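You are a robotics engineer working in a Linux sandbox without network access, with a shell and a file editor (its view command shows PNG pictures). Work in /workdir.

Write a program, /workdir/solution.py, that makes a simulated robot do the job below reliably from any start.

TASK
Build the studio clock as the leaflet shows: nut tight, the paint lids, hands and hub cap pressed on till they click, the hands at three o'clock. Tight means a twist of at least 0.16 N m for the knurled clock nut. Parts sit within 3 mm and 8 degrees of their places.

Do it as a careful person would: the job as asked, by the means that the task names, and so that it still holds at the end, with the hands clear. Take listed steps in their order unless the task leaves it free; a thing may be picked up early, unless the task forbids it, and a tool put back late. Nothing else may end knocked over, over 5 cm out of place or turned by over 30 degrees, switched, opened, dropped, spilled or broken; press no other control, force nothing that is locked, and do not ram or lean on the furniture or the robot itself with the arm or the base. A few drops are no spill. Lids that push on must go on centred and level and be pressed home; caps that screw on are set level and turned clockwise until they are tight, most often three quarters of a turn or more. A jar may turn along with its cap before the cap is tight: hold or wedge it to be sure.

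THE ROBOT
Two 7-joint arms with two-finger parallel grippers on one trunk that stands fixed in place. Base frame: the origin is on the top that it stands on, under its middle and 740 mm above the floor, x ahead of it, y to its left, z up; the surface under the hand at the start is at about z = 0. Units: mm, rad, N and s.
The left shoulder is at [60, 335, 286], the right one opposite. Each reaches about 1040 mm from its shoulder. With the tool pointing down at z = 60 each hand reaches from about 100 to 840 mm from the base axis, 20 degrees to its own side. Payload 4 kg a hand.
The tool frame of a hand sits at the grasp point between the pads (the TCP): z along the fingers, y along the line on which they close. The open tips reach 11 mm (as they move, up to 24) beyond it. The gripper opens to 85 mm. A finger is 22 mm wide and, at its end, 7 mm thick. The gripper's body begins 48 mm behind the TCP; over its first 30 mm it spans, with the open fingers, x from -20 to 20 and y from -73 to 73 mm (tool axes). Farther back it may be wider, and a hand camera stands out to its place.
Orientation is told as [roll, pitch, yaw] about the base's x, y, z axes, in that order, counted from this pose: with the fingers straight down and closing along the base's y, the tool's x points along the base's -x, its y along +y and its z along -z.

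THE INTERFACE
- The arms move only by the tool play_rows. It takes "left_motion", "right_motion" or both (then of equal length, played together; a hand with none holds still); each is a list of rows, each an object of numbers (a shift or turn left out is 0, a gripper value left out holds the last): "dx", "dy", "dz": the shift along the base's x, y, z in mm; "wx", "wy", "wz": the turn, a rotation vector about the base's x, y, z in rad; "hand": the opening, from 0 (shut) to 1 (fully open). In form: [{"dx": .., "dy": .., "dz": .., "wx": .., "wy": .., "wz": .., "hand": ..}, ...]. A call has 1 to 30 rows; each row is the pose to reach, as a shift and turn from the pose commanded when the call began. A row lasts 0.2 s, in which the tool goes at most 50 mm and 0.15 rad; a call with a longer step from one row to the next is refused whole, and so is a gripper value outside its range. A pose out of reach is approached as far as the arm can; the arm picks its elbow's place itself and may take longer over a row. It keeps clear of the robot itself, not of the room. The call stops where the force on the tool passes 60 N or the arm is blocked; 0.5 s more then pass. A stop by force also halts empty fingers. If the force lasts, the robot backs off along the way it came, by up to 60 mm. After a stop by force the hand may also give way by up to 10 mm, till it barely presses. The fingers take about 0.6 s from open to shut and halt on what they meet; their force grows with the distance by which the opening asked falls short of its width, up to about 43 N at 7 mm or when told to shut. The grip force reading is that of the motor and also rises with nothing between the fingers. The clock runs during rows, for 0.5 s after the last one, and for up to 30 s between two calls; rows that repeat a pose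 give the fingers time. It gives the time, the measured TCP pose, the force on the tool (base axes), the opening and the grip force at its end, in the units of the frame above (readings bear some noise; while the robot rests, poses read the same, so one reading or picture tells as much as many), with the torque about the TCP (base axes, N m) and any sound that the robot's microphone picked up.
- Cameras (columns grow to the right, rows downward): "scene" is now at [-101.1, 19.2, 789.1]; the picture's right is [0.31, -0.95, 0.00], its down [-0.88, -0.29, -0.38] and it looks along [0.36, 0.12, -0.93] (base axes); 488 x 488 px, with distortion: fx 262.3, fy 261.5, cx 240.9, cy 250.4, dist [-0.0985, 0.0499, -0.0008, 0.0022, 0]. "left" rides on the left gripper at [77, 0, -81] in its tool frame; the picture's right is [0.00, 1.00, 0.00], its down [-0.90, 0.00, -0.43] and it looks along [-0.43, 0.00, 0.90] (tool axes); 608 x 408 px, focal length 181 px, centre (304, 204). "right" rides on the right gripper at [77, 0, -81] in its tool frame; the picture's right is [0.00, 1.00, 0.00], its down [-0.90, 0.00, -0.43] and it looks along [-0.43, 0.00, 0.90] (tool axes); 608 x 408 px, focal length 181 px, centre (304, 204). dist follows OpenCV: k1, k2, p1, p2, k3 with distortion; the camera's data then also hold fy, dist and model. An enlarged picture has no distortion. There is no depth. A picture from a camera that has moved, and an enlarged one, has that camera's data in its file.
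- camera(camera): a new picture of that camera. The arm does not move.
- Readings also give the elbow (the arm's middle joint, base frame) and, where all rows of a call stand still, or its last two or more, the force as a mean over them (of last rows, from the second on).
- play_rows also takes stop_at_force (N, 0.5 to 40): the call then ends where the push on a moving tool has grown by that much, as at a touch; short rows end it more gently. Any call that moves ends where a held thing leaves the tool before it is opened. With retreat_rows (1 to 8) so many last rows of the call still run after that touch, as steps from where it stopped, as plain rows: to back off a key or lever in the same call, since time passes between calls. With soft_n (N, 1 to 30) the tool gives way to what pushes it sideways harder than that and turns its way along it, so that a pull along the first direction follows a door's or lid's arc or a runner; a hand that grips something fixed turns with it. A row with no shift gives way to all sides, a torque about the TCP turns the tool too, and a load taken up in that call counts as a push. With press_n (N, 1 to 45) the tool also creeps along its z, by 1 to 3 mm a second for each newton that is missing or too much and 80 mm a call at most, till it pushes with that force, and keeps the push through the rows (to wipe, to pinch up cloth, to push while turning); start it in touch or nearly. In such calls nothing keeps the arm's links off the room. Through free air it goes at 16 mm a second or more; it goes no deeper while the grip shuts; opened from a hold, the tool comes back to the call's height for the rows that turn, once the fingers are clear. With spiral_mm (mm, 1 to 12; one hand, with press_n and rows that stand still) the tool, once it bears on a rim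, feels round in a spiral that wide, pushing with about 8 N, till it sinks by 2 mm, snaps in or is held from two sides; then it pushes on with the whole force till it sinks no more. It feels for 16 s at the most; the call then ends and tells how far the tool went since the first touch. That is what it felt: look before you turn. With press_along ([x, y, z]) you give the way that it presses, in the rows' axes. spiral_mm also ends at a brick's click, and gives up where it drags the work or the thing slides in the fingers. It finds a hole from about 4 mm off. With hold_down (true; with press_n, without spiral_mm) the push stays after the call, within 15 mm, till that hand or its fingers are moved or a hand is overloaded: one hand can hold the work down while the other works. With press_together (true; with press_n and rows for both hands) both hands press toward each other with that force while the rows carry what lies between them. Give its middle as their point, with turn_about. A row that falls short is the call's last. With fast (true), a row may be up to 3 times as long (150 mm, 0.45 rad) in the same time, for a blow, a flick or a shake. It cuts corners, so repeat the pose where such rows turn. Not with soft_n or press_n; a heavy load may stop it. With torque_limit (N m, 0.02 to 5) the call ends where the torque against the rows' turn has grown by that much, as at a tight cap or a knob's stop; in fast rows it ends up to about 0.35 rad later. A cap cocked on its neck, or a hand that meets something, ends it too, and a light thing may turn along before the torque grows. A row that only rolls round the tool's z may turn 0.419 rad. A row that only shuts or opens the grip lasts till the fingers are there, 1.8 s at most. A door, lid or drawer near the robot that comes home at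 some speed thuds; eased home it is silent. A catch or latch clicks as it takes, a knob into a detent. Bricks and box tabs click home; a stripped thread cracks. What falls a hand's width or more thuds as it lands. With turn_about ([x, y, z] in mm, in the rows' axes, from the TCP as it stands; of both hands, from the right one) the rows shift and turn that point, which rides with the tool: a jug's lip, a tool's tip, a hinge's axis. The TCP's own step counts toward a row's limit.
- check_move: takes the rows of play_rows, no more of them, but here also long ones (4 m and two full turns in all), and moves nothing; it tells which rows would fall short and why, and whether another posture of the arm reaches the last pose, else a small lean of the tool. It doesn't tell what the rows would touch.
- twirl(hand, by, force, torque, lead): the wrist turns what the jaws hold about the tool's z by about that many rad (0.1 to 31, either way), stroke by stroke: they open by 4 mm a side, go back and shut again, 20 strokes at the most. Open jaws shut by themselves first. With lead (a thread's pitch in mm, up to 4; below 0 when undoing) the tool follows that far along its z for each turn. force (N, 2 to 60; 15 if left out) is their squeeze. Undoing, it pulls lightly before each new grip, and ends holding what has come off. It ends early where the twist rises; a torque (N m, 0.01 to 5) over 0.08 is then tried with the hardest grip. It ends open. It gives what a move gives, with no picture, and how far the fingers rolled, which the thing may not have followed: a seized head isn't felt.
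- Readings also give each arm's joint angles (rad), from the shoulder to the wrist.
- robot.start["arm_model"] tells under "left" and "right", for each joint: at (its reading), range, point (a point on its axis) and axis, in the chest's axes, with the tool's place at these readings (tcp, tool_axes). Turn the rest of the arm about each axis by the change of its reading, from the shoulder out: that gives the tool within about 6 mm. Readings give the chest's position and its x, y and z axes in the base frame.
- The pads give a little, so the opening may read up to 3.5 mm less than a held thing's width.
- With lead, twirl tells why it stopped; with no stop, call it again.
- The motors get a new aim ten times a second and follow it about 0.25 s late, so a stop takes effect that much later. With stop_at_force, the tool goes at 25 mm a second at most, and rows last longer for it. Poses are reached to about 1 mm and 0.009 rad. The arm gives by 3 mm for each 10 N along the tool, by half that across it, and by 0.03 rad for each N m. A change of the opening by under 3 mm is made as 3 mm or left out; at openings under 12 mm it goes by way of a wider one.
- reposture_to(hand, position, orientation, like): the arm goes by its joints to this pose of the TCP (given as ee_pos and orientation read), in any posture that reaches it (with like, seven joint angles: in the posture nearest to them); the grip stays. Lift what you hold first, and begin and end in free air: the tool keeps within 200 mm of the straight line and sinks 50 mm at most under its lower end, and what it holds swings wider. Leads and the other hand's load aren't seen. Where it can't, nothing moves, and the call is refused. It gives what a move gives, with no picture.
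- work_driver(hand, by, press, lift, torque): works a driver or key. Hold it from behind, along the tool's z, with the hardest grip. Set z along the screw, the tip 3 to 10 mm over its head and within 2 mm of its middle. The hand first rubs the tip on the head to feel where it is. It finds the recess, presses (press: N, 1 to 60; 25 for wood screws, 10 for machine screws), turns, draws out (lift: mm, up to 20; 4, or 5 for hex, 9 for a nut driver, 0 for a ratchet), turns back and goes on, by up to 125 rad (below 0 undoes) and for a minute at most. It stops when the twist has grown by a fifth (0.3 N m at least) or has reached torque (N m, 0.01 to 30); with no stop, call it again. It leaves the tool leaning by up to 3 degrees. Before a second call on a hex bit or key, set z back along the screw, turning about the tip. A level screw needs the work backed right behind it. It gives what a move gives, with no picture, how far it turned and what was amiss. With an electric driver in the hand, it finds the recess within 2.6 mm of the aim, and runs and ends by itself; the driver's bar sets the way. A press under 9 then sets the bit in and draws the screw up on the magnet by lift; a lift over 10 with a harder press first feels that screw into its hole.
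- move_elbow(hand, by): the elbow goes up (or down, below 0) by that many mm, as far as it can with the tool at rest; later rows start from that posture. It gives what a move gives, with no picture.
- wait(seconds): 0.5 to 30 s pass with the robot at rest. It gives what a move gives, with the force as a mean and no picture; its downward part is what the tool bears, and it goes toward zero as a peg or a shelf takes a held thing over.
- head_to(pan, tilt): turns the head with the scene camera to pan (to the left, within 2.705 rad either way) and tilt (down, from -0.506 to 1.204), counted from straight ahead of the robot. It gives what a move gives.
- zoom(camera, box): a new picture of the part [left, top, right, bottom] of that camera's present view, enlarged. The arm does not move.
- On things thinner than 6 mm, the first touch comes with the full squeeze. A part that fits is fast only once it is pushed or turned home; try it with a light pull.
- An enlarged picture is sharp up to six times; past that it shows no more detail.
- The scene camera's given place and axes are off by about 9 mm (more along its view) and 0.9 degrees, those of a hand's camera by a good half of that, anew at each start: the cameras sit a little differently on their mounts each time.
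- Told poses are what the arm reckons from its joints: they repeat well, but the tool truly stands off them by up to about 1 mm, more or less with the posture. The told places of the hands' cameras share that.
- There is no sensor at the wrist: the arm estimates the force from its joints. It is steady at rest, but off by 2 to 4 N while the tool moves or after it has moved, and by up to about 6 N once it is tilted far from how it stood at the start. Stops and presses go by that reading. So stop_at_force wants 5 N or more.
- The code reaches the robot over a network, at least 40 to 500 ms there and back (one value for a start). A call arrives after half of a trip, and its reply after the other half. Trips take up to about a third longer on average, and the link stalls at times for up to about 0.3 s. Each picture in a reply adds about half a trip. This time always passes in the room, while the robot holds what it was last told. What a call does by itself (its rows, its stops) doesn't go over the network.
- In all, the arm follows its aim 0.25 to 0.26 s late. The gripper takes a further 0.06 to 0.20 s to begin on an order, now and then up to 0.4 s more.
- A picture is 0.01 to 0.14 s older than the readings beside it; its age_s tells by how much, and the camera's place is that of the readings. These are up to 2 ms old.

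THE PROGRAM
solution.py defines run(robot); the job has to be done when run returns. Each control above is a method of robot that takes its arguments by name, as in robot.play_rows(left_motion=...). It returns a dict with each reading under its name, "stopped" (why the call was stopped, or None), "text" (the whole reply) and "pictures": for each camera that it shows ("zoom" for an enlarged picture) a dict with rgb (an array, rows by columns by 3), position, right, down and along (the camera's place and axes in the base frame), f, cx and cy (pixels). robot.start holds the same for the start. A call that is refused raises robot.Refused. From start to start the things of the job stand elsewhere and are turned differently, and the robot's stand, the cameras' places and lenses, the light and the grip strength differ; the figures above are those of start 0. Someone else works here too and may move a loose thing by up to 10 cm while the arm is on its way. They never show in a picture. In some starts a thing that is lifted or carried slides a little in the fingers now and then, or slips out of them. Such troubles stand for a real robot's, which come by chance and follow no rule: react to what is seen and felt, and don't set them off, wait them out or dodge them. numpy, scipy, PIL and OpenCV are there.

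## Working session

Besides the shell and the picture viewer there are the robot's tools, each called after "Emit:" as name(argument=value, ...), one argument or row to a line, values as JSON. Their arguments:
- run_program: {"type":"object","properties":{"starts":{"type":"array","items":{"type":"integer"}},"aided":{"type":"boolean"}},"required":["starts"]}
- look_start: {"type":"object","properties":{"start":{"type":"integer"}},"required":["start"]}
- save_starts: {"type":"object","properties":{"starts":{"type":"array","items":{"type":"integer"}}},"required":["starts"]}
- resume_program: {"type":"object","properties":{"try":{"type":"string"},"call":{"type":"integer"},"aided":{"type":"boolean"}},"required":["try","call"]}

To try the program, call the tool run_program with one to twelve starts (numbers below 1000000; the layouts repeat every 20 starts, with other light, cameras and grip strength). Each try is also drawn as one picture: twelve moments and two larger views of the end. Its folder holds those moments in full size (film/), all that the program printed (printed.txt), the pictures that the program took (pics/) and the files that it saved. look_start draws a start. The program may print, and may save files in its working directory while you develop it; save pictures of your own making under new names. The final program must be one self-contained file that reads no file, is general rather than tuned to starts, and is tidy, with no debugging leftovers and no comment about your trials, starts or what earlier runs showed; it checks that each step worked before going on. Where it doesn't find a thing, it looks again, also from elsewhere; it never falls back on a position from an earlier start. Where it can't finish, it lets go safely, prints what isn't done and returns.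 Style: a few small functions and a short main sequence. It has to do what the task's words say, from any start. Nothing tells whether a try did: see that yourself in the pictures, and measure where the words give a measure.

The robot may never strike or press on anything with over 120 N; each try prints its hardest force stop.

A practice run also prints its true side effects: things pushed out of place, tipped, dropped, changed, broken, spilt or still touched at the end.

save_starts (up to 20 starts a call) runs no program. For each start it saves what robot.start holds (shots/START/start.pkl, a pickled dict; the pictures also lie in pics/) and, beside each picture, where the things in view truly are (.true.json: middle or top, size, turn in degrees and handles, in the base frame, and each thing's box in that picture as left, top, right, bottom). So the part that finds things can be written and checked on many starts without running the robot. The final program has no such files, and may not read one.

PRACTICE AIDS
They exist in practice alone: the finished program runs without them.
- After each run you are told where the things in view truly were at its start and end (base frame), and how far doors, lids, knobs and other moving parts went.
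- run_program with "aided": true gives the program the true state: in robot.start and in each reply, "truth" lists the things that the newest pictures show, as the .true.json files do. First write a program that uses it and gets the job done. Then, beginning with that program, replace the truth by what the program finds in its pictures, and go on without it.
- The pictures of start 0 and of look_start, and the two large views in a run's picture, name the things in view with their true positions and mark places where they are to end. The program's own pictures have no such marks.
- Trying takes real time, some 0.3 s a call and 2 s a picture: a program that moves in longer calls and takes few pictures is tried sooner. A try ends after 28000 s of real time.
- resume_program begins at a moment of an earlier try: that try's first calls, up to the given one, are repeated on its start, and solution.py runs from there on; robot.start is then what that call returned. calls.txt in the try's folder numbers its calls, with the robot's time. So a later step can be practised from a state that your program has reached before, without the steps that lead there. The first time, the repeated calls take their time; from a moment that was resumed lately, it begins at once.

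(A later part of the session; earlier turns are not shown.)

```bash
        arm = min(self.arms, key=lambda other: outside(length(middle - other.shoulder), 240, 705) + (other is not arm))
        self.use(arm).limber()
        yaw = np.clip(arm.stance[3], *sorted(arm.yaw(middle, roll) for roll in (0.6, 5)))
        arm.travel(stance_at(arm.within(middle, 240, 705), 80, yaw), opening=45)
        self.sight_clock(arm)
        guess = self.clock @ pose(*self.shaft, 4)
        frame, share = locate(arm.look(guess[:3, 3] + (0, 0, 50), 15), Shape(SHAFT[1:]), guess, 2.5)
        if share > 0.4:
            self.shaft = xy(np.linalg.inv(self.clock) @ frame)

    def seat(self, part):
        """Where a part belongs."""
        on_shaft = part is not movement and part not in lids
        return self.clock @ pose(*self.shaft * on_shaft * (0.5 if part is palette else 1)) @ part.seat


E
cat > src/50_planning.py <<'E'
# ---------------------------------------------------------------- choosing grips

TILTS = (0.0, 0.1, -0.1, 0.2, -0.2, 0.32, -0.32, 0.45)


@dataclass
class Plan:
    cost: float
    arm: Arm
    pick: np.ndarray
    put: np.ndarray


def awkwardness(bench, arm, stance):
    gap = bench.table.clearance(apply(tool(stance), BODY)).min()
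    return arm.strain(stance) + max(0, 25 - gap) / 5


def pick_stance(arm, part, frame, grip, tilt):
    """The stance in which the tool's axis runs through the part's middle."""
    yaw = heading(frame) + grip
    tilt += np.arcsin(frame[:2, 2] @ direction(yaw))
    middle = apply(frame, part.middle)
    ground = apply(frame, (*part.middle[:2], 0))[2]
    z = ground + part.tip if ground > 12 else max(ground + part.tip, ground + 0.4 * (part is not movement))
    spot = middle[:2] - direction(yaw) * np.tan(tilt) * (middle[2] - z - 11 * abs(np.sin(tilt)))
    return arm.stance_for(tool(stance_at(spot, z, yaw, tilt)))


def footing(part, seen, stance):
    """The share of the ground under the open fingers that something else takes up."""
    reach = part.gape / 2 + np.array([3, 8, 13, 18])
    points = apply(pose(*stance[:2], seen.frame[2, 3] + 4, stance[3]), box((-13, -7, 0, 7, 13), np.r_[reach, -reach], [0]))
    clear = GROUND + " brown" if stance[2] > 8.5 else "table"
    return 1 - seen.view.has(clear, points).mean()


def crowding(bench, part, stance):
    """How far the opening fingers would come too near to the lids that are in place."""
    others = [bench.seat(other)[:3, 3] for other in lids if other in bench.built]
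    local = np.abs(apply(np.linalg.inv(tool(stance)), np.reshape(others, (-1, 3))))[:, :2]
    return np.maximum(0, 15 - length(np.maximum(local - (13, part.gape / 2 + 15), 0))).sum() * (part in lids)


def best_put(bench, arm, part, hold, goal, free):
    """The least awkward stance that brings a held part to the goal, with its cost; free leaves its turn open."""
    stances = [arm.stance_for(goal @ pose(yaw=yaw) @ np.linalg.inv(hold)) for yaw in angles(24 if free else 1)]
    costs = [awkwardness(bench, arm, stance) + crowding(bench, part, stance) / 2 for stance in stances]
    return min(costs), stances[np.argmin(costs)]


def plans(bench, part, seen, goal, free, fuss):
    """Ways for one arm to take a part to the goal, the best first; fuss is the cost of tilting the tool."""
    found = []
    for arm in bench.arms:
        for tilt in TILTS:
            picks = [pick_stance(arm, part, seen.frame, grip, tilt) for grip in part.grips]
            costs = [awkwardness(bench, arm, pick) + 8 * footing(part, seen, pick) * (part is not palette)
                     + 10 * abs(seen.frame[:2, 2] @ direction(pick[3] + PI / 2))
                     + (0.5 if arm.parked else 0.1 * abs(pick[3] - arm.stance[3])) for pick in picks]
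            for index in np.argsort(costs)[:2]:
                if costs[index] < 12:
                    hold = np.linalg.inv(tool(picks[index])) @ seen.frame
                    cost, put = best_put(bench, arm, part, hold, goal, free)
                    found.append(Plan(costs[index] + cost + fuss * abs(put[4]), arm, picks[index], put))
    return sorted(found, key=lambda plan: plan.cost)


def spare_place(bench, part, near):
    """A bare place on the table that both arms reach with ease."""
    spots = box(np.arange(130, 460, 15), np.arange(-300, 301, 15), [0])
    costs = 5 * outside(bench.room(spots), part.shape.size + 35, np.inf) + length(spots[:, :2] - xy(near)) / 10
    for arm in bench.arms:
        costs += outside(length(spots[:, :2] - arm.shoulder), 270, 660)
    return pose(*spots[costs.argmin()])


def choose(bench, part):
    """A plan that the arm can carry out, and the spare place that it leads to if it does not lead to the clock."""
    seen, goal = bench.seen[part], bench.seat(part)
    options = [(plan.cost, plan, None) for plan in plans(bench, part, seen, goal, not part.keyed, 40 if part is nut else 5)]
    if part not in (gasket, washer, palette) and (not options or options[0][0] > 2.5):
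        spare = spare_place(bench, part, seen.frame)
        onward = min((plan.cost for yaw in angles(4 if part.keyed else 1) for plan in plans(
            bench, part, Sighting(1, spare @ pose(yaw=yaw), seen.view), goal, not part.keyed, 40 if part is nut else 5)), default=99)
        options += [(plan.cost + onward + 1, plan, spare) for plan in plans(bench, part, seen, spare, True, 1)]
    for _, plan, spare in sorted(options, key=lambda option: option[0])[:12]:
        arm = bench.use(plan.arm)
        arm.limber()
        if arm.reaches(*arm.route(arm.stance, plan.pick), plan.pick, *arm.route(plan.pick, plan.put), plan.put):
            return plan, spare
    raise Trouble(f"no arm reaches the {part.name}")


def best_clock_pose(bench):
    """A pose for the back, near its present one, that leaves room for the palette and is well in reach."""
    board = np.vstack([circle(113, 0, count=24), box((-110, -135, -160, -185), (-75, -45, -15, 15, 45, 70), [0])])
    shifts = np.vstack([[0, 0], 20 * direction(angles(8)), 40 * direction(angles(12))])
    frames = np.array([pose(*xy(bench.clock) + shift, 0, heading(bench.clock) + turn) for shift in shifts for turn in angles(36)])
    room = bench.room(np.array([apply(frame, board) for frame in frames]), [(xy(bench.clock), 122)])
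    palette_at = bench.seen[palette].frame

    def cost(frame):
        reach = min(outside(length(xy(frame) - arm.shoulder), 245, 690) for arm in bench.arms)
        lifter = min(bench.arms, key=lambda arm: length(xy(palette_at) - arm.shoulder))
        grip = outside(length(apply(frame, palette.middle)[:2] - lifter.shoulder), 245, 690)
        changed = length(xy(frame) - xy(bench.clock)) / 40 + 0.3 * abs(wrap(heading(frame) - heading(bench.clock)))
        return reach / 8 + grip / 50 + changed + 2 * outside(wrap(heading(frame) - heading(palette_at)), -0.7, 0.7)

    return frames[np.argmin([cost(frame) for frame in frames] + np.maximum(0, 14 - room).sum(1) / 10)]


E
cat > src/60_handling.py <<'E'
# ---------------------------------------------------------------- taking and bringing

def refind(bench, arm, part):
    """Looks for a part near where it was last seen."""
    last = bench.seen[part].frame
    for radius in (part.shape.size + 60, 400):
        view = arm.look(last[:3, 3], radius)
        found = likeliest(sightings(view, part, last[2, 3]), last)
        if found and found.score > 0.4 and length(xy(found.frame) - xy(last)) < 135:
            if not part.keyed:
                found.frame = pose(*found.frame[:3, 3], heading(last))
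            bench.seen[part] = found
            return True
    return False


def measure(arm, part, seen):
    """The pose of a part under the hand, from the sighting from above and a close picture."""
    view = arm.look(apply(seen.frame, (0, 0, 6)), part.shape.size + 8)
    turn = 0.04 * part.keyed
    close, share = locate(view, part.shape, seen.frame, 6, turn, rise=4)
    z = crossing([seen.view, view], [seen.frame, close])[2]
    ground = min(part.grounds, key=lambda ground: abs(ground - z))
    frame, share = locate(view, part.shape, at_level(view, close, ground), 1, turn)
    if share < 0.4:
        raise Trouble(f"the {part.name} is not where it was")
    return frame


def look_down(bench, arm, plan):
    """Holds the camera nearly straight above the place of a grip."""
    yaw = plan.pick[3]
    stances = [stance_at(plan.pick[:2] + 80 * direction(yaw + side), CARRY, yaw) for side in (0, 1.2, -1.2, 2.2, -2.2)]
    stances.append(at_height(plan.pick, CARRY))
    costs = [awkwardness(bench, arm, stance) + extra for stance, extra in zip(stances, (0, 0.3, 0.3, 0.6, 0.6, 2))]
    arm.travel(stances[np.argmin(costs)], opening=60)


def take(bench, part):
    """Picks a part up; gives the plan, the spare place it is bound for if any, and its pose in the tool's frame."""
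    plan, spare = choose(bench, part)
    arm = plan.arm
    if not arm.calibrated:
        bench.calibrate(arm, min((lid for lid in lids if lid in bench.seen), key=lambda lid: abs(length(xy(bench.seen[lid].frame) - arm.shoulder) - 470)))
    look_down(bench, arm, plan)
    if not refind(bench, arm, part):
        bench.mistaken.append((part, xy(bench.seen.pop(part).frame)))
        raise Trouble(f"the {part.name} is not where it was")
    plan, spare = choose(bench, part)
    if plan.arm is not arm:
        raise Trouble(f"the {part.name} is better left to the other arm")
    seen = bench.seen[part]
    arm.travel(raised(plan.pick, 45 if part is movement else 32), opening=part.gape + (0 if part is palette else 5))
    frame = measure(arm, part, seen)
    grip = min(part.grips, key=lambda grip: abs(wrap(heading(frame) + grip - plan.pick[3])))
    pick = pick_stance(arm, part, frame, grip, plan.pick[4])
    arm.go(at_height(pick, arm.stance[2]))
    if arm.lower(pick) > 1.5:
        raise Trouble(f"the fingers found no room beside the {part.name}")
    arm.grip(part.squeeze)
    if abs(arm.opening - part.width) > 2.5:
        raise Trouble(f"the {part.name} is not between the fingers")
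    hold = np.linalg.inv(arm.now) @ frame
    hold[1, 3] = 0.0
    return arm, hold, spare


def check_hold(arm, part, hold):
    """The pose of a held part in the tool's frame, as the camera shows it."""
    expected = arm.now @ hold
    view = arm.look(apply(expected, (0, 0, 6)), part.shape.size + 8)
    loose = {"rise": 3, "tip": 0.05} if part is palette else {}
    frame, share = locate(view, part.shape, expected, 3, 0.15 * part.keyed, **loose)
    if part is gasket:
        return hold
    if share < 0.3:
        raise Trouble(f"the {part.name} has slipped in the fingers")
    return np.linalg.inv(arm.now) @ frame


def hover(bench, arm, part, hold):
    """Brings a held part above its seat; gives the stance that would seat it."""
    _, put = best_put(bench, arm, part, hold, bench.seat(part), not part.keyed)
    for _ in range(3):
        arm.travel(at_height(put, 76 + max(part.tip, 0)))
        hold = check_hold(arm, part, hold)
        held = arm.now @ hold
        bench.sight_clock(arm, [apply(held, points) for points in part.shape.solids or [part.shape.points]])
        goal = bench.seat(part)
        if not part.keyed:
            goal = pose(*goal[:3, 3], heading(held))
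        upright = hold if part is not palette else np.linalg.inv(arm.now) @ pose(*held[:3, 3], heading(held))
        put = stance_of(goal @ np.linalg.inv(upright), arm.stance[3])
        if length(put[:2] - arm.stance[:2]) < 6:
            return put
        _, put = best_put(bench, arm, part, hold, bench.seat(part), not part.keyed)
    raise Trouble("the clock does not stay in its place")


def set_down(bench, arm, part, hold, spare):
    """Stands a held part on a bare place of the table."""
    _, put = best_put(bench, arm, part, hold, spare, True)
    arm.travel(raised(put, 15))
    arm.lower(put, 7)
    bench.seen[part].frame = arm.now @ hold
    let_go(arm, part)


def let_go(arm, part):
    arm.grip(part.gape)
    arm.go(at_height(arm.stance, CARRY))


def insert(arm, part, put, short, play=1.5, force=9):
    """Lowers a held part to so far short of its seat, feeling for the way if it bears on a rim."""
    arm.go(at_height(put, arm.stance[2]), dwell=2)
    if arm.lower(raised(put, short), force) > play:
        arm.press(8, spiral_mm=2.5)
        if arm.lower(at_height(arm.stance, put[2] + short), force) > play:
            raise Trouble(f"the {part.name} does not go in")


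def inspect(bench, arm, part):
    """Checks with the empty hand that a part sits in its place."""
    if part is palette:
        arm.go(stance_at(xy(bench.clock), CARRY, *arm.stance[3:]))
    bench.built.append(part)
    try:
        bench.sight_clock(arm)
        seat = bench.seat(part)
        view = arm.look(apply(seat, (0, 0, 6)), part.shape.size + 8)
        frame, share = locate(view, part.shape, seat, 5, 0.3 * part.keyed)
    finally:
        bench.built.remove(part)
    turn = abs(wrap(heading(frame) - heading(seat))) * part.keyed
    if share < 0.25 or length(xy(frame) - xy(seat)) > 1.6 or turn > 0.09:
        raise Trouble(f"the {part.name} does not sit in its place")


E
cat > src/70_fitting.py <<'E'
# ---------------------------------------------------------------- fitting the parts

def lay_in(bench, arm, part, put):
    """The movement and the palette drop into their seats."""
    insert(arm, part, put, 0)
    let_go(arm, part)


def tamp(arm, spot, top, opening, forces):
    """Presses on a part's top with the finger tips; tells whether it snapped in."""
    yaw, tilt = arm.stance[3:]
    above = stance_at(spot - 8 * np.clip(tilt / 0.1, -1, 1) * -direction(yaw), top + 4, yaw, tilt)
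    arm.go(at_height(arm.stance, CARRY - 12), at_height(above, CARRY - 12))
    arm.grip(opening)
    arm.lower(above)
    return any(arm.press(force) for force in forces)


def fit_gasket(bench, arm, part, put):
    """The gasket is tight on the thread: it is pushed down held, then home with the finger tips."""
    insert(arm, part, put, 24, play=2)
    arm.press(18, rows=10)
    arm.grip(part.gape)
    tamp(arm, xy(bench.seat(part)), 30, 14, [18])
    if arm.height() > 24:
        raise Trouble("the gasket is not down on the movement")
    arm.go(at_height(arm.stance, CARRY), opening=30)


def fit_washer(bench, arm, part, put):
    """The finger tips reach below the washer, so it slides the last bit by itself."""
    insert(arm, part, put, 4.5)
    let_go(arm, part)


def twist(arm):
    """The torque against a clockwise turn; the reading errs anew with each move, so it is a mean over small ones."""
    readings = []
    for _ in range(8):
        arm.roll_to(arm.stance[3] - 0.015, dwell=2)
        readings.append(arm.twist)
    return np.mean(readings)


def fit_nut(bench, arm, part, put):
    """Sets the nut on the thread and turns it down, stroke by stroke, slowly toward the end."""
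    insert(arm, part, put, 7)
    arm.press(6, rows=4)
    middle = arm.stance[:2]
    end, start = sorted(arm.yaw(middle, roll) for roll in (0.45, 0.45 + 1.5 * PI))
    arm.roll_to(start)
    turned_by = 0.0
    while turned_by < 50:
        before = arm.stance[3]
        if turned_by < 23:
            suspect = arm.roll_to(end, torque_limit=0.35)
        else:
            suspect = arm.roll_to(before - 0.22) or arm.twist > 0.17
        if suspect and twist(arm) > 0.24:
            let_go(arm, part)
            return
        turned_by += before - arm.stance[3]
        if arm.stance[3] < end + 0.1:
            arm.grip(part.gape)
            arm.go(stance_at(middle, 34, arm.stance[3]))
            arm.roll_to(arm.stance[3] + 1.5 * PI)
            arm.grip(0)
    raise Trouble("the nut does not tighten")


def snap_on(bench, arm, part, put):
    """Lids, hands and cap: pressed in the grip, then if need be harder with the finger tips, till they click."""
    insert(arm, part, put, 2)
    snapped = any(arm.press(force) for force in (15, 24))
    spot = xy(bench.seat(part))
    arm.grip(part.gape)
    opening = {hour_hand: 8, minute_hand: 6}.get(part, 0)
    top = part.seat[2, 3] + (21 if part in lids else 11)
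    if not snapped and not tamp(arm, spot, top, opening, (25, 35, 45)):
        raise Trouble(f"the {part.name} did not click")
    arm.go(at_height(arm.stance, CARRY))
    if arm.opening < 20:
        arm.grip(40)


def face_clock(bench):
    """Turns the back by its movement so that the palette will have room."""
    goal = best_clock_pose(bench)
    for _ in range(4):
        turn = wrap(heading(goal) - heading(bench.clock))
        if abs(turn) < 0.1 and length(xy(goal) - xy(bench.clock)) < 8:
            return
        step = pose(*xy(goal), 0, heading(bench.clock) + np.clip(turn, -1.7, 1.7)) @ movement.seat
        options = []
        for arm in bench.arms:
            for grip, tilt in itertools.product(movement.grips, TILTS):
                pick = pick_stance(arm, movement, bench.seat(movement), grip, tilt)
                put = stance_of(step @ np.linalg.inv(bench.seat(movement)) @ tool(pick), pick[3])
                options.append(Plan(arm.strain(pick) + arm.strain(put) + 5 * abs(tilt) + arm.parked / 2, arm, pick, put))
        plan = min(options, key=lambda plan: plan.cost)
        arm, before = bench.use(plan.arm), bench.clock
        arm.limber()
        arm.travel(at_height(plan.pick, 70), opening=movement.gape)
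        bench.sight_clock(arm)
        if length(xy(bench.clock) - xy(before)) > 10:
            goal = best_clock_pose(bench)
            continue
        pick = stance_of(bench.clock @ np.linalg.inv(before) @ tool(plan.pick), plan.pick[3])
        arm.go(at_height(pick, 70))
        if arm.lower(raised(pick, 1)) < 2:
            arm.grip(0)
            held = np.linalg.inv(arm.now) @ bench.clock
            arm.move(at_height(plan.put, arm.stance[2]), step=10, dwell=2)
            bench.clock = pose(*xy(arm.now @ held), 0, heading(arm.now @ held))
        let_go(arm, movement)
        bench.sight_clock(arm)


FITTERS = {movement: lay_in, gasket: fit_gasket, palette: lay_in, washer: fit_washer, nut: fit_nut}


def mount(bench, part):
    """Fetches a part and fits it, by way of a spare place if no arm can do both."""
    for _ in range(3):
        if part not in bench.seen:
            bench.survey()
        if part not in bench.seen:
            raise Trouble(f"the {part.name} is nowhere to be seen")
        arm, hold, spare = take(bench, part)
        if spare is not None:
            set_down(bench, arm, part, hold, spare)
            continue
        put = hover(bench, arm, part, hold)
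        FITTERS.get(part, snap_on)(bench, arm, part, put)
        del bench.seen[part]
        inspect(bench, arm, part)
        bench.built.append(part)
        return arm
    raise Trouble(f"the {part.name} could not be brought to the clock")


def run(robot):
    bench = Bench(robot)
    for arm in bench.arms:
        arm.go(at_height(arm.stance, 310))
    bench.find_back()
    for arm in bench.arms:
        if length(xy(bench.clock) - arm.shoulder) < 790:
            bench.calibrate(arm, back)
    bench.survey()
    for part in STEPS:
        arm = mount(bench, part)
        if part is movement:
            face_clock(bench)
        if part in (movement, palette, lids[-1]):
            bench.sight_shaft(arm)
    for arm in bench.arms:
        arm.park()
E
sed -i 's/^from dataclasses/import itertools\nfrom dataclasses/' src/10_geometry.py
cat > dev/trace.py <<'E'


# ======== development tracing (not part of the final program)
import PIL.Image, functools, time, pickle, traceback
np.set_printoptions(precision=2, suppress=True, linewidth=200)
_log = open('log.txt', 'w'); _n = [0]; _depth = [0]; _calls = [0]; _B = [None]
def fmt(a): return np.array2string(np.asarray(a, float), precision=2, suppress_small=True, separator=' ').replace('  ', ' ').replace('  ', ' ')
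def pf(T): return 'None' if T is None else fmt(np.r_[T[:3, 3], np.degrees(heading(T)), np.degrees(lean(T))])
def LOG(*a): print(' ' * _depth[0], *a, file=_log, flush=True)
def shot(view, shape, frame, tag):
    im = np.clip(view.rgb, 0, 255).astype(np.uint8).copy()
    pts, n, pix, found = edges(view, shape, frame, 2.5); p = view.project(apply(frame, pts))
    for q, e, f in zip(p, pix, found):
        cv2.circle(im, (int(q[0] * 16), int(q[1] * 16)), 20, (0, 255, 255) if f and length(q - e) < 1.3 else (255, 0, 0), -1, cv2.LINE_AA, 4)
    _n[0] += 1; cv2.putText(im, tag, (4, 400), 0, .7, (255, 255, 0), 2); PIL.Image.fromarray(im).save(f'v{_n[0]:03d}.jpg', quality=85); return _n[0]
_locate = locate
def locate(view, shape, guess, *a, **k):
    import sys
    who = sys._getframe(1).f_code.co_name; f, s = _locate(view, shape, guess, *a, **k)
    if who != 'sightings': LOG(f'loc {who} v{shot(view, shape, f, who)} s{s:.2f}', pf(f), 'd', fmt(f[:3, 3] - guess[:3, 3]), f'{np.degrees(wrap(heading(f) - heading(guess))):.1f}')
    return f, s
def _wrap(name, show=None, owner=None):
    f = getattr(owner, name) if owner else globals()[name]
    @functools.wraps(f)
    def g(*a, **k):
        tag = ' '.join(x.name if isinstance(x, Part) else x.side if isinstance(x, Arm) else '' for x in a).strip()
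        if not show: LOG(f'{name} {tag} #{_calls[0]} t{max(A.reply["time_s"] for A in _B[0].arms):.0f}')
        _depth[0] += 1
        try: r = f(*a, **k)
        except Trouble as e:
            if not getattr(e, 'told', 0): e.told = 1; LOG('!! TROUBLE', e); print(f'#{_calls[0]} {name}:', e)
            raise
        finally: _depth[0] -= 1
        if show:
            t = show(a, r)
            if t: LOG(name, t)
        return r
    setattr(owner, name, g) if owner else globals().__setitem__(name, g)
def _snd(A): return ' | '.join(l[:200] for l in A.reply['text'].split('\n') if not l.startswith(('time_s', 'left_', 'right_', 'chest', 'head', 'truth')) and 'joints allow' not in l)
def _st(A): return f"{fmt(stance_of(A.now, A.stance[3]))} F{fmt(A.reply[A.side + '_contact_force'])} o{A.opening} {_snd(A)}"
for n in 'mount take hover inspect set_down face_clock insert tamp'.split(): _wrap(n)
for n in 'survey calibrate sight_shaft'.split(): _wrap(n, owner=Bench)
_wrap('choose', lambda a, r: f'{r[0].cost:.1f} {r[0].arm.side} {fmt(r[0].pick)} {fmt(r[0].put)} spare {pf(r[1])}')
_wrap('refind', lambda a, r: f'{r} {a[0].seen[a[2]].score:.2f} {pf(a[0].seen[a[2]].frame)}')
_wrap('crossing', lambda a, r: fmt(r)); _wrap('best_clock_pose', lambda a, r: pf(a[0].clock) + ' -> ' + pf(r)); _wrap('twist', lambda a, r: f'{r:.2f} yaw {a[0].stance[3]:.2f}')
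_wrap('calibrate', lambda a, r: f'{fmt(r[0][:3, 3])} {pf(r[1])} {r[2]:.2f}')
_wrap('lower', lambda a, r: f'{r:.1f} ' + _st(a[0]), Arm); _wrap('press', lambda a, r: f'{a[1]} {r} ' + _st(a[0]), Arm)
_wrap('grip', lambda a, r: f'{a[1]:.0f} -> {a[0].opening} {_snd(a[0])}' if a[1] < 23 or _snd(a[0]) else '', Arm)
_wrap('move', lambda a, r: f'{r} {_st(a[0])} q{fmt(a[0].joints)}' if r or 'heard' in _snd(a[0]) else '', Arm)
_wrap('reaches', lambda a, r: '' if r else 'NO ' + _last[0]['text'][:300], Arm); _wrap('swing', lambda a, r: f'{a[0].side} {fmt(a[1])}', Arm)
_wrap('survey', lambda a, r: ' '.join(f'{p.name.split()[0]} {s.score:.2f}{fmt(xy(s.frame).round())}' for p, s in a[0].seen.items()) + f' wall {a[0].table.wall}', Bench)
_wrap('sight_shaft', lambda a, r: fmt(a[0].shaft), Bench)
_last = [None]; _Bench = Bench.__init__
def _init(self, robot): _Bench(self, robot); _B[0] = self
Bench.__init__ = _init
class _Robot:
    def __init__(self, robot): self.r = robot; self.start = robot.start; self.Refused = robot.Refused
    def __getattr__(self, name):
        def g(**k):
            _calls[0] += 1; _last[0] = getattr(self.r, name)(**k); return _last[0]
        return g
_run = run
def run(robot):
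    t = time.process_time()
    try: _run(_Robot(robot))
    except Exception as e: LOG(traceback.format_exc()); print('CRASH', ''.join(traceback.format_exception(e)[-3:])[-500:])
    print('built', len(_B[0].built), f'cpu {time.process_time() - t:.0f}')
E
./build.sh dev/trace.py; cd tmp && python3 -c "import sys; sys.path.insert(0,'..'); import solution"; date
```

```text
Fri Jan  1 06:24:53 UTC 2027
```

Emit:
run_program(
  starts=[0],
  aided=true,
)

```text
start 0: the program ran to its end; ended at 137 s after 53 calls; force stops 0; side effects: none; picture: runs/034_start0/film.png
truly, at the start (base frame, mm): clock back middle [269.0, 181.0, 15.0], turned 96.0 degrees; clock movement middle [465.0, -249.0, 31.0], turned -164.0 degrees; rubber gasket middle [240.0, -10.0, 17.0], turned -90.0 degrees; wooden palette middle [317.0, 469.0, 34.0], turned 17.0 degrees; brass washer middle [290.0, -10.0, 17.0], turned -90.0 degrees; knurled clock nut middle [331.0, 14.0, 13.0], turned 11.0 degrees; yellow paint lid middle [146.0, 33.0, 11.0], turned -41.0 degrees; orange paint lid middle [179.0, -164.0, 11.0], turned 160.0 degrees; red paint lid middle [356.0, -208.0, 11.0], turned 40.0 degrees; pink paint lid middle [365.0, -90.0, 11.0], turned -104.0 degrees; purple paint lid middle [206.0, -248.0, 11.0], turned -165.0 degrees; blue paint lid middle [347.0, -157.0, 11.0], turned -76.0 degrees; teal paint lid middle [191.0, 27.0, 11.0], turned -101.0 degrees; green paint lid middle [416.0, -96.0, 11.0], turned -118.0 degrees; brown paint lid middle [217.0, -116.0, 11.0], turned -62.0 degrees; black paint lid middle [417.0, -161.0, 11.0], turned -83.0 degrees
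truly, at the end (base frame, mm): clock back middle [269.0, 181.0, 15.0], turned 96.0 degrees; clock movement middle [465.0, -249.0, 31.0], turned -164.0 degrees; rubber gasket middle [240.0, -10.0, 17.0], turned -90.0 degrees; wooden palette middle [317.0, 469.0, 34.0], turned 17.0 degrees; brass washer middle [290.0, -10.0, 17.0], turned -90.0 degrees; knurled clock nut middle [331.0, 14.0, 13.0], turned 11.0 degrees; yellow paint lid middle [146.0, 33.0, 11.0], turned -41.0 degrees; orange paint lid middle [179.0, -164.0, 11.0], turned 160.0 degrees; red paint lid middle [356.0, -208.0, 11.0], turned 40.0 degrees; pink paint lid middle [365.0, -90.0, 11.0], turned -104.0 degrees; purple paint lid middle [206.0, -248.0, 11.0], turned -165.0 degrees; blue paint lid middle [347.0, -157.0, 11.0], turned -76.0 degrees; teal paint lid middle [191.0, 27.0, 11.0], turned -101.0 degrees; green paint lid middle [416.0, -96.0, 11.0], turned -118.0 degrees; brown paint lid middle [217.0, -116.0, 11.0], turned -62.0 degrees; black paint lid middle [417.0, -161.0, 11.0], turned -83.0 degrees
CRASH   File "solution.py", line 832, in survey
    self.align_rings()
    ~~~~~~~~~~~~~~~~^^
  File "solution.py", line 841, in align_rings
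    self.seen[part].frame = pose(*self.seen[part].frame[:3, 3], self.rail)
                                                                ^^^^^^^^^
AttributeError: 'Bench' object has no attribute 'rail'

built 0 cpu 33
```

```bash
cd /workdir && wc -l src/*.py dev/*.py && cat runs/034_start0/log.txt | head -80
```

```text
    93 src/10_geometry.py
    28 src/15_parts.py
    59 src/17_colours.py
    52 src/18_kit.py
   219 src/20_vision.py
    67 src/25_finding.py
   222 src/30_arm.py
   145 src/40_bench.py
   112 src/50_planning.py
   139 src/60_handling.py
   158 src/70_fitting.py
    41 dev/base0.py
    22 dev/base1.py
    42 dev/c1.py
    21 dev/data.py
    47 dev/dbg.py
    14 dev/e1.py
    28 dev/e10.py
     6 dev/e11.py
    20 dev/e12.py
    27 dev/e13.py
     5 dev/e14.py
    15 dev/e15.py
     4 dev/e16.py
     8 dev/e17.py
    18 dev/e18.py
    25 dev/e19.py
    30 dev/e2.py
     6 dev/e20.py
    30 dev/e3.py
    24 dev/e4.py
    23 dev/e5.py
    18 dev/e6.py
    11 dev/e7.py
    21 dev/e8.py
     8 dev/e9.py
    88 dev/tools.py
    67 dev/trace.py
  1963 total
 calibrate left back #2 t2
  swing right [ 212.19 -726.46]
  swing left [380. 335.]
  loc glimpse v1 s0.95 [264.79 177.16 -0.35 96.03 0.64] d [-0.17 0.02 0.12] -0.0
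  loc glimpse v2 s0.99 [270.22 176.71 -0.18 95.97 0.69] d [-0.05 -0.11 0.02] -0.0
  loc glimpse v3 s0.99 [273.21 181.08 0.02 96.09 0.69] d [ 0.05 -0.07 0.04] 0.1
  loc glimpse v4 s0.99 [270.83 185.92 0.32 96.16 0.67] d [0.19 0.04 0.26] 0.2
  loc glimpse v5 s0.99 [265.47 185.67 0.13 96.2 0.55] d [0.12 0.12 0.33] -0.0
  calibrate [4.67 0.46 1.21] [268.11 181.36 0. 96.16 0. ] 0.98
 calibrate right back #16 t41
  swing left [212.19 726.46]
  swing right [ 380. -335.]
  loc glimpse v6 s0.98 [267.43 187.91 -2.76 95.81 0.55] d [-0.09 -0.07 0.11] -0.0
  loc glimpse v7 s0.97 [273.64 185.72 -2.81 95.88 0.37] d [-0.06 0.03 0.1 ] 0.0
  loc glimpse v8 s0.99 [274.43 178.94 -3.01 95.99 0.34] d [0. 0.03 0.07] -0.0
  loc glimpse v9 s0.96 [269. 174.71 -2.77 96.09 0.53] d [0.1 0.07 0.09] 0.1
  loc glimpse v10 s0.99 [262.84 178.11 -2.59 96.01 0.71] d [ 0.07 -0.01 -0.04] 0.2
  calibrate [-5.71 -2.77 -3.6 ] [268.56 181.46 0. 95.87 0. ] 0.97
  survey  #31 t84
   swing right [ 212.19 -726.46]
   swing left [422.81 478.06]
   swing left [212.19 726.46]
   swing right [330. 81.46]
   swing right [ 441.74 -255.17]
 Traceback (most recent call last):
  File "solution.py", line 1359, in run
    try: _run(_Robot(robot))
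         ~~~~^^^^^^^^^^^^^^^
  File "solution.py", line 1286, in run
    bench.survey()
    ~~~~~~~~~~~~^^
  File "solution.py", line 1323, in g
    try: r = f(*a, **k)
             ~^^^^^^^^^
  File "solution.py", line 1323, in g
    try: r = f(*a, **k)
             ~^^^^^^^^^
  File "solution.py", line 832, in survey
    self.align_rings()
    ~~~~~~~~~~~~~~~~^^
  File "solution.py", line 841, in align_rings
    self.seen[part].frame = pose(*self.seen[part].frame[:3, 3], self.rail)
                                                                ^^^^^^^^^
AttributeError: 'Bench' object has no attribute 'rail'
```

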